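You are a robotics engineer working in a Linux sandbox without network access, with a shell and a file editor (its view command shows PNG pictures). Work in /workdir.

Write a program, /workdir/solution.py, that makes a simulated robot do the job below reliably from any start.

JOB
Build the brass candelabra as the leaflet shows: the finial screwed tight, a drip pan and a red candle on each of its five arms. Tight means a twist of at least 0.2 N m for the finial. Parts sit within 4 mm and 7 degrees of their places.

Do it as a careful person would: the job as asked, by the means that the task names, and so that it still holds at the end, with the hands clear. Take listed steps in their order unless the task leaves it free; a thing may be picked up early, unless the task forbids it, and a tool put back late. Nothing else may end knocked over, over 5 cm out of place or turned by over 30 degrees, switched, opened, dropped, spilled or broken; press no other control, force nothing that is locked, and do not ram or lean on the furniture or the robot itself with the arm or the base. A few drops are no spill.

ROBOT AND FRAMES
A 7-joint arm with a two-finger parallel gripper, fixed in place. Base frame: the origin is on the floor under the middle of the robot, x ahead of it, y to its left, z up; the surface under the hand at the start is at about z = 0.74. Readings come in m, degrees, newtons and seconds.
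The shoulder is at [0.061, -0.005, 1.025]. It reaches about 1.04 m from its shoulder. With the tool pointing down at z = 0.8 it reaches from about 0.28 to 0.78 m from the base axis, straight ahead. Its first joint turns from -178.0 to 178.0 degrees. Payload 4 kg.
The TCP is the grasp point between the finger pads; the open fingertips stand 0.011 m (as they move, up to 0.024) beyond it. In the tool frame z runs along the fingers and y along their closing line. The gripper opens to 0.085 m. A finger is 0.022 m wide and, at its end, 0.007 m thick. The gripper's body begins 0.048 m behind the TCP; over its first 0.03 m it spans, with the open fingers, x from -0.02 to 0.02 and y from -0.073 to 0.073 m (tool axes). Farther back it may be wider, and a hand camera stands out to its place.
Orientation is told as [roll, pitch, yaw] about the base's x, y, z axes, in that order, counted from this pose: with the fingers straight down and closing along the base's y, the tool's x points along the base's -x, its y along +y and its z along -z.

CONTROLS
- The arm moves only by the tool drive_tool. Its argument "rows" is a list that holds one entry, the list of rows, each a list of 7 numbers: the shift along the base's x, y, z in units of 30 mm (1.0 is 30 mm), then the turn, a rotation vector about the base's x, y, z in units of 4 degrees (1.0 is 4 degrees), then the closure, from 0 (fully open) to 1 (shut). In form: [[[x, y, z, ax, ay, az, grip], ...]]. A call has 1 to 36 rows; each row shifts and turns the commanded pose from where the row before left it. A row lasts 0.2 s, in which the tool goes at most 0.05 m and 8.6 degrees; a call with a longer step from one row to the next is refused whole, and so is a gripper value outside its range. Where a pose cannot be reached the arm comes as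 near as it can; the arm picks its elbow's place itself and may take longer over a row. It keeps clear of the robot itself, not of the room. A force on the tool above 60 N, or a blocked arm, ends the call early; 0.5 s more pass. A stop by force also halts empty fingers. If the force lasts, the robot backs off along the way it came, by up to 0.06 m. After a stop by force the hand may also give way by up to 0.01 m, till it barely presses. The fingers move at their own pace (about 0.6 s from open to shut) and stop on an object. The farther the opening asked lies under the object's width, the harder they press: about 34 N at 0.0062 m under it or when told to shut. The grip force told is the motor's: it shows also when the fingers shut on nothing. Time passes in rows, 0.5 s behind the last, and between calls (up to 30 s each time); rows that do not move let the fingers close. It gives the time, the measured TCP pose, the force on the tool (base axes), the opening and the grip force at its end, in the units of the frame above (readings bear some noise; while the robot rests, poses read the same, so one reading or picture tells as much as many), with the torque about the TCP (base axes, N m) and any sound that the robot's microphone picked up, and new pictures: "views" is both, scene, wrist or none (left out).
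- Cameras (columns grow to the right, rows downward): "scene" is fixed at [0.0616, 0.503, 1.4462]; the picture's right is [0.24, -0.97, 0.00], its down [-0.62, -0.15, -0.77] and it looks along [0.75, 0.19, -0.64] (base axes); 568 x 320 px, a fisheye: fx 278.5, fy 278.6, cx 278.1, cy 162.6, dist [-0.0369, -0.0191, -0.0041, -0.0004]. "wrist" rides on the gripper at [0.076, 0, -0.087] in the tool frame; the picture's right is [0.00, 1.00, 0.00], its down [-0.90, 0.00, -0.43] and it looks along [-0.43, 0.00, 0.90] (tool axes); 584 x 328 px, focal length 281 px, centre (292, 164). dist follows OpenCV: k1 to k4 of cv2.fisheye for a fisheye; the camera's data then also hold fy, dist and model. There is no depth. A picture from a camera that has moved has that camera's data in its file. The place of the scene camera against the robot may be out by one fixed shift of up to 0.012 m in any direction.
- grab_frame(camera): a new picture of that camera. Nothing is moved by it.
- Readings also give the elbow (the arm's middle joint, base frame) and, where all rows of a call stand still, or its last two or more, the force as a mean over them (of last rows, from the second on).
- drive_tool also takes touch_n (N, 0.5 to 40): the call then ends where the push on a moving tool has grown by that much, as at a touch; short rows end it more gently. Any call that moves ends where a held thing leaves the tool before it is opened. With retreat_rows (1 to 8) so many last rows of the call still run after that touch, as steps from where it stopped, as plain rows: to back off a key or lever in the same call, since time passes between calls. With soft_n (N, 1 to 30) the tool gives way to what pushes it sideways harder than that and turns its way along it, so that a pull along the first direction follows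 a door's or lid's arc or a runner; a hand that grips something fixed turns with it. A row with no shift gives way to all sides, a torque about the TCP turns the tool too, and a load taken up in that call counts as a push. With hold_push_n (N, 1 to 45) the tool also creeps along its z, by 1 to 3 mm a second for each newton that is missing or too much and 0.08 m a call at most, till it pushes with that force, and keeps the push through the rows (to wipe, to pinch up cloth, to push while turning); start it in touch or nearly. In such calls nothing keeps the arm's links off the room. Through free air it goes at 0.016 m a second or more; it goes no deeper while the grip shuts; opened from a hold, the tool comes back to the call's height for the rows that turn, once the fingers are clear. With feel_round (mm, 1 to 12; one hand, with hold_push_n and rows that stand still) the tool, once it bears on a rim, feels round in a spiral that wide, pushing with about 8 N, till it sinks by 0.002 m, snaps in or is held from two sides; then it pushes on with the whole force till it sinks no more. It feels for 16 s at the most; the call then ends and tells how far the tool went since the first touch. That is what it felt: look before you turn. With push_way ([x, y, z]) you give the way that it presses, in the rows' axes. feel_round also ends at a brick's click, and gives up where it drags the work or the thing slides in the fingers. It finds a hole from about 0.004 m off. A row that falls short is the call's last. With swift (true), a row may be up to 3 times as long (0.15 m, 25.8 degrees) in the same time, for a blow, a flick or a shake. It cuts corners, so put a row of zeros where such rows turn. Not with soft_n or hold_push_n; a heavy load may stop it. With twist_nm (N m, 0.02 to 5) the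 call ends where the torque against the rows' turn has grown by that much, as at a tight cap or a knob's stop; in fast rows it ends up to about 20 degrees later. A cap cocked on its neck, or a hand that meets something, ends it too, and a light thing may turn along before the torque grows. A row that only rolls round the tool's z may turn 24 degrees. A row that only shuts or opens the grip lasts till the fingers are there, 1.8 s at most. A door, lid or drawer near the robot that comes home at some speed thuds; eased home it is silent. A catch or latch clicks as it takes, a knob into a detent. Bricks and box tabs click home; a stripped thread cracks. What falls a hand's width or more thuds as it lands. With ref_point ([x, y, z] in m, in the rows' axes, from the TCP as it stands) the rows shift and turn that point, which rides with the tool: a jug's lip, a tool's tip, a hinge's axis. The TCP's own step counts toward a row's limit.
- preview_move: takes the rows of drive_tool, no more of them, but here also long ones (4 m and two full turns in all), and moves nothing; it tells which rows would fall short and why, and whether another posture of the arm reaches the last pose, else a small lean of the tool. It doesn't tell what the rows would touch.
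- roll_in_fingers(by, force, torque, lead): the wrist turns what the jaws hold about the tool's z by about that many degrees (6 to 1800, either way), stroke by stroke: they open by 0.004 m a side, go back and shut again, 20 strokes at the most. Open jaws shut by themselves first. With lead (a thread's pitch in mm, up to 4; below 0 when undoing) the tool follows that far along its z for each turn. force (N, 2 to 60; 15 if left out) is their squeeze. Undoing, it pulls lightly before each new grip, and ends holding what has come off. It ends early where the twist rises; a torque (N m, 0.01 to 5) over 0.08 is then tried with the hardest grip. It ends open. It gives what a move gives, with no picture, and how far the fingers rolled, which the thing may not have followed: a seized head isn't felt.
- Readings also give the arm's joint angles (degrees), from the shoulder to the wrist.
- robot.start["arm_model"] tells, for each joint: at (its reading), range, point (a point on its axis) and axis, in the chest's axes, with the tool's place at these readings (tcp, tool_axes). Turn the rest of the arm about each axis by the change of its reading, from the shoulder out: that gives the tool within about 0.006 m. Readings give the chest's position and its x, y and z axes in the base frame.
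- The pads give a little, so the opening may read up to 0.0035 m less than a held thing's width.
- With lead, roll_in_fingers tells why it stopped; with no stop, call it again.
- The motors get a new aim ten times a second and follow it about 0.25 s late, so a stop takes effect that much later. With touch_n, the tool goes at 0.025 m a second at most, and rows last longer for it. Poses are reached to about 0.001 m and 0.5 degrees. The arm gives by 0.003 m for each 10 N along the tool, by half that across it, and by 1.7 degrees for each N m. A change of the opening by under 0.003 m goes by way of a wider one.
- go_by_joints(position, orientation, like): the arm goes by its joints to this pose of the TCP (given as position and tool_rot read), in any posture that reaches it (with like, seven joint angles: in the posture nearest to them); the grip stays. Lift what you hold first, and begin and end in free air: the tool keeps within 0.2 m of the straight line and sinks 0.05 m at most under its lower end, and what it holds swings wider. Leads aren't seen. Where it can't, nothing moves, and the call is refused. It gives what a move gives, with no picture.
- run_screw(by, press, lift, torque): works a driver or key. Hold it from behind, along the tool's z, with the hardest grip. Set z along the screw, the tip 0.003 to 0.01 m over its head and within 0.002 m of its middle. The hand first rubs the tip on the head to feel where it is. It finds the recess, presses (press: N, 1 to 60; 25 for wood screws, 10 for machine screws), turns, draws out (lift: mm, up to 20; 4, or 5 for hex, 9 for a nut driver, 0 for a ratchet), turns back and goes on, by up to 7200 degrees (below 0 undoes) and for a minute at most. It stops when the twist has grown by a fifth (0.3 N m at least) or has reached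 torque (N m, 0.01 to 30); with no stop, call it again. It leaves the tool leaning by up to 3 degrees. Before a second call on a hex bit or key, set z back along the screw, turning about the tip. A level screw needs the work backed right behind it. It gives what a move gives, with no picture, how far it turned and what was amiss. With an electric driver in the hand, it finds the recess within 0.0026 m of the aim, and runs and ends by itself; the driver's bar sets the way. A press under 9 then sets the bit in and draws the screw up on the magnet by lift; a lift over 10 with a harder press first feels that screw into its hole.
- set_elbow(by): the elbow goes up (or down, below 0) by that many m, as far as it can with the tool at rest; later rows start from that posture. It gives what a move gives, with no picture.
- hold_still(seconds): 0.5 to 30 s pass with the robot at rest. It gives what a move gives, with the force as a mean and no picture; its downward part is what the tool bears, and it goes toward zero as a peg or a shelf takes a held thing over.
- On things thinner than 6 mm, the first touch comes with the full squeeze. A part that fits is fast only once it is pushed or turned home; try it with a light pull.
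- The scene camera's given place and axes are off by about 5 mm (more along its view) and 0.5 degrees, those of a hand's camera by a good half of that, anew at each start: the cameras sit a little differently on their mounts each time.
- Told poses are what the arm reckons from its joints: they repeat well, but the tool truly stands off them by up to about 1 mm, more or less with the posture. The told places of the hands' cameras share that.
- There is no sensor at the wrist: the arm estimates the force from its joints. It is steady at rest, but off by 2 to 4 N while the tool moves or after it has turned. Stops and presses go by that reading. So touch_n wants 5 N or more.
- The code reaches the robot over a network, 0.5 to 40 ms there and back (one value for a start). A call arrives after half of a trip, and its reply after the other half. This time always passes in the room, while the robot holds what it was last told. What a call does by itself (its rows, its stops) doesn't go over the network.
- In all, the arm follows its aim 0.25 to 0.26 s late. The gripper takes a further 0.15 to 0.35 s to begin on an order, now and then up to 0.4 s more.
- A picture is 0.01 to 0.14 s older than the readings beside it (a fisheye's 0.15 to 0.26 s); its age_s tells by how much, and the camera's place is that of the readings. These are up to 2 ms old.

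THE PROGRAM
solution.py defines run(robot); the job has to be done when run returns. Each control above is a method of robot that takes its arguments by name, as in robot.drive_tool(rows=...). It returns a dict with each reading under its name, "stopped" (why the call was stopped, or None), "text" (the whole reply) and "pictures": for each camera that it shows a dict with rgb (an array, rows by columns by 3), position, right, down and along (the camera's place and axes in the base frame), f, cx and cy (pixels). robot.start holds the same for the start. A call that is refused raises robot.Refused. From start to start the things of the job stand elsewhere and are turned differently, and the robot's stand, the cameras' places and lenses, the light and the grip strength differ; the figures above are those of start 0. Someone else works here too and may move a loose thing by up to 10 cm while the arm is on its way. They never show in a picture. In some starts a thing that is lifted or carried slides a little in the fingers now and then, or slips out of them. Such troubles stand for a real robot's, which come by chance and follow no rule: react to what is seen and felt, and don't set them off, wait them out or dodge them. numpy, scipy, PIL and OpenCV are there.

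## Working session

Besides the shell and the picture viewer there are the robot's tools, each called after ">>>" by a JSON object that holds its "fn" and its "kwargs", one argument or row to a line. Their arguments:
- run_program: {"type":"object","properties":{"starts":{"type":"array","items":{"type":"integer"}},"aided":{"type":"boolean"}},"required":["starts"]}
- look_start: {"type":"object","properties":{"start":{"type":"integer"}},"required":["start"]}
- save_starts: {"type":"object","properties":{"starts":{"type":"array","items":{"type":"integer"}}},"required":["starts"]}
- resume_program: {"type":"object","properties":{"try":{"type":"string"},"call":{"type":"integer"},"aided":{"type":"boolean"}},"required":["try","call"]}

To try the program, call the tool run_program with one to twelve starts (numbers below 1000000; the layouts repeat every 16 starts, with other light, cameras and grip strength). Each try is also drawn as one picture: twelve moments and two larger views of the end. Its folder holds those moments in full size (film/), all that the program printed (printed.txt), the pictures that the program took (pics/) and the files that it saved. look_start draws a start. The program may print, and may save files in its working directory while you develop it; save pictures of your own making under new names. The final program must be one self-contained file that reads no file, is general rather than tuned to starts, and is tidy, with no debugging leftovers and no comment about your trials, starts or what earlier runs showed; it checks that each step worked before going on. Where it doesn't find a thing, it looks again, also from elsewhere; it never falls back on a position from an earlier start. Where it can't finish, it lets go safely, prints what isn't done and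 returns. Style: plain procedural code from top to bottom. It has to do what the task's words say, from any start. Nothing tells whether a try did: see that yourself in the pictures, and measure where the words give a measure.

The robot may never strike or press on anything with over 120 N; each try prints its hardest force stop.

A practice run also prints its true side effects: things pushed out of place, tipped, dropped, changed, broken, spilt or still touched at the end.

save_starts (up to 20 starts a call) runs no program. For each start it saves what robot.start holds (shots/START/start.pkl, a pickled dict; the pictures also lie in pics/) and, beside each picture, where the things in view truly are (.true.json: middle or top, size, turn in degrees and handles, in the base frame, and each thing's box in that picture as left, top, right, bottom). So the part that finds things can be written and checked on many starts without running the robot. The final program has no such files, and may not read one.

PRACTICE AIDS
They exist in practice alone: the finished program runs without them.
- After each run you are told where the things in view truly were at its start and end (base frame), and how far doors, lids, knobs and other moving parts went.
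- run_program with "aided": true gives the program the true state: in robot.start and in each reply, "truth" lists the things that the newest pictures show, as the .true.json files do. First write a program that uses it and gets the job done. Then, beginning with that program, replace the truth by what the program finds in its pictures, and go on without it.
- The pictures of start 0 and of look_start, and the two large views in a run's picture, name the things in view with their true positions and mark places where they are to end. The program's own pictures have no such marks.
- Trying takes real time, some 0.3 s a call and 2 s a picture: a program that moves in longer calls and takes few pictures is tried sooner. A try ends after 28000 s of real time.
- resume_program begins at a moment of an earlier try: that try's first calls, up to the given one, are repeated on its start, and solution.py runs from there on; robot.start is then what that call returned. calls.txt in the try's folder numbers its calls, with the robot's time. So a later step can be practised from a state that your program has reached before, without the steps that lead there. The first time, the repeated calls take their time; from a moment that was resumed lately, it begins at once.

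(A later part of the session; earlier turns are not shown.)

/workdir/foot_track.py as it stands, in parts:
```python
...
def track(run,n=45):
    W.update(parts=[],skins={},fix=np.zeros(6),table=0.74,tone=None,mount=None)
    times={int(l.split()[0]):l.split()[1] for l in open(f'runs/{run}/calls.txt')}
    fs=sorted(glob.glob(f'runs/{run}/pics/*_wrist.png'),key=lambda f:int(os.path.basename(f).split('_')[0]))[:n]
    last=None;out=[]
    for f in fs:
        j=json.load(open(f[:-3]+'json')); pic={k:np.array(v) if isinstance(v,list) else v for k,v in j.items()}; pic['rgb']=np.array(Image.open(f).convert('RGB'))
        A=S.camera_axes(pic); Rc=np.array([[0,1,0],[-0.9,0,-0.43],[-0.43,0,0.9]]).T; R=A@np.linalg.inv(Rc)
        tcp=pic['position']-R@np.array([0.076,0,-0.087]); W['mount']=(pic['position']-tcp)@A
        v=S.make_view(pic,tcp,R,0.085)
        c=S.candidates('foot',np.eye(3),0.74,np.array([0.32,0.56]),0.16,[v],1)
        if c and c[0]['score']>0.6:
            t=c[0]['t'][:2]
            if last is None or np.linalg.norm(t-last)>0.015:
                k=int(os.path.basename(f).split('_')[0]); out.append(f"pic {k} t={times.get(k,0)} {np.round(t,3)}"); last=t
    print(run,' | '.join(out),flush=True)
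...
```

```bash
cd /workdir && cp final_032.py solution.py; grep -v TRUTH runs/033_start53/printed.txt | head -20; python - <<'E'
import ast
for l in open('/workdir/runs/033_start53/printed.txt'):
    if l.startswith('TRUTH'):
        print([(q['name'][-3:],q['centre'][2],q['yaw'],q['tilt']) for q in ast.literal_eval(l[6:]) if q['centre'][2]>0.81])
E
ls runs/033_start53/pics | grep png | sort -n | tr '\n' ' ' | sed 's/_wrist.png//g'; echo; ls runs/033_start56/pics | grep png | sort -n | tr '\n' ' ' | sed 's/_wrist.png//g'
```

```text
Setback: things are no longer as they were round the hub.
PLUG 0 True 0.0003750917794923691 True [0.2, -0.2, -0.3] None hubshare 0.8899082568807339 254.1
PLUG 1 True -6.757163253429238e-05 False [-2.1, -1.0, 1.3] None hubshare 0.8687782805429864 306.9
DEPTH 0.012614194012991353 0.8228941684665226 -0.7156985772877783
PLUG 2 True -0.00023613046598779593 False [-3.1, 1.7, 0.5] None hubshare 0.8027522935779816 429.2
DEPTH 0.009902095162751201 0.8362831858407079 -0.7659173118099796
Setback: a cup is not to be seen.
PLUG 3 True 0.0005955011589676022 True [-2.2, 0.9, -2.1] None hubshare 0.7285714285714285 599.2
Stopping: probe ends.
Not done: arms (4 of 5 on), hub cover (0 of 1 on), slim baluster (0 of 1 on), finial (0 of 1 on), drip pans (0 of 5 on), candles (0 of 5 on), tightening the finial
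Traceback (most recent call last):
  File "solution.py", line 2268, in run
    raise RuntimeError("probe build, not the final program")
RuntimeError: probe build, not the final program
[('hub', 0.843, 121.0, 3)]
[('hub', 0.843, 121.0, 4), ('arm', 0.846, 49.0, 5)]
[('hub', 0.843, 51.0, 4), ('arm', 0.844, -21.0, 5), ('arm', 0.851, 51.0, 5)]
[('hub', 0.842, -94.0, 0), ('arm', 0.847, -166.0, 3), ('arm', 0.846, -22.0, 2), ('arm', 0.851, -94.0, 3)]
000_scene.png 000 005 008 012 015 019 023 028 032 041 051 056 060 063 067 070 074 078 083 088 096 107 111 119 131 139 162 165 175 190 208 211 220 229 232 236 243 251 262 279 283 291 294 297 301 304 307 310 314 318 326 329 333 340 348 363 
000_scene.png 000 005 008 012 016 019 023 028 032 036 039 043 047 052 057 062 068 072 076 081 087 090 095 100 104 113 116 119 122 126 129 133 137 140 143 146 150 154 157 165 170 174 178 183 189 192 196 200 206 209 213 217 222 247 262 266 269 277 280 287 296 300 308 317 320 328 331 334 338 341 344 348 352 355 358 361 365 368 372 
```

```bash
cd /workdir && cp src_032/p7_job.py src/p7_job.py; cp final_032.py solution.py && cmp solution.py runs/032_start52/solution.py && echo "solution.py = the version tried on 52-63" && python -m py_compile solution.py && grep -c "open(\|pickle\|truth\|probe" solution.py; for s in 52 53 54 55 56 57 58 59 60 61 62 63; do echo "$s slips=$(grep -c slipped runs/032_start$s/printed.txt) missed=$(grep -c 'did not get hold' runs/032_start$s/printed.txt) notgo=$(grep -c 'does not go' runs/032_start$s/printed.txt) $(tail -1 runs/032_start$s/printed.txt | cut -c1-40)"; done
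```

```text
solution.py = the version tried on 52-63
2
52 slips=2 missed=0 notgo=0 The candelabra is built.
53 slips=0 missed=0 notgo=0 The candelabra is built.
54 slips=0 missed=0 notgo=0 The candelabra is built.
55 slips=0 missed=1 notgo=0 The candelabra is built.
56 slips=2 missed=0 notgo=0 Not done: arms (0 of 5 on), hub cover (0
57 slips=4 missed=0 notgo=0 The candelabra is built.
58 slips=0 missed=0 notgo=0 The candelabra is built.
59 slips=0 missed=0 notgo=0 The candelabra is built.
60 slips=2 missed=0 notgo=1 The candelabra is built.
61 slips=0 missed=0 notgo=0 The candelabra is built.
62 slips=1 missed=0 notgo=1 The candelabra is built.
63 slips=1 missed=1 notgo=0 The candelabra is built.
```

```bash
cd /workdir && grep -n "open(\|pickle\|truth\|probe" solution.py; sed -n '1,12p' solution.py
```

```text
443:    probes = (np.array([(r, 0, z), (-r, 0, z), (0, r, z), (0, -r, z)]) + shape["centre"]) @ R.T
446:        pixels = project(view, spots[:, None] + probes)
"""Builds the five-arm brass candelabra, guided by the wrist camera.

Lengths are in metres and angles in degrees; the shapes of the parts are written in millimetres.
A part is a dict with its kind, its pose (R, t) in the base frame and its state: loose, fallen, held or mounted.
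"""
import itertools
import math

import cv2
import numpy as np
from scipy.spatial import cKDTree
from scipy.spatial.transform import Rotation
```

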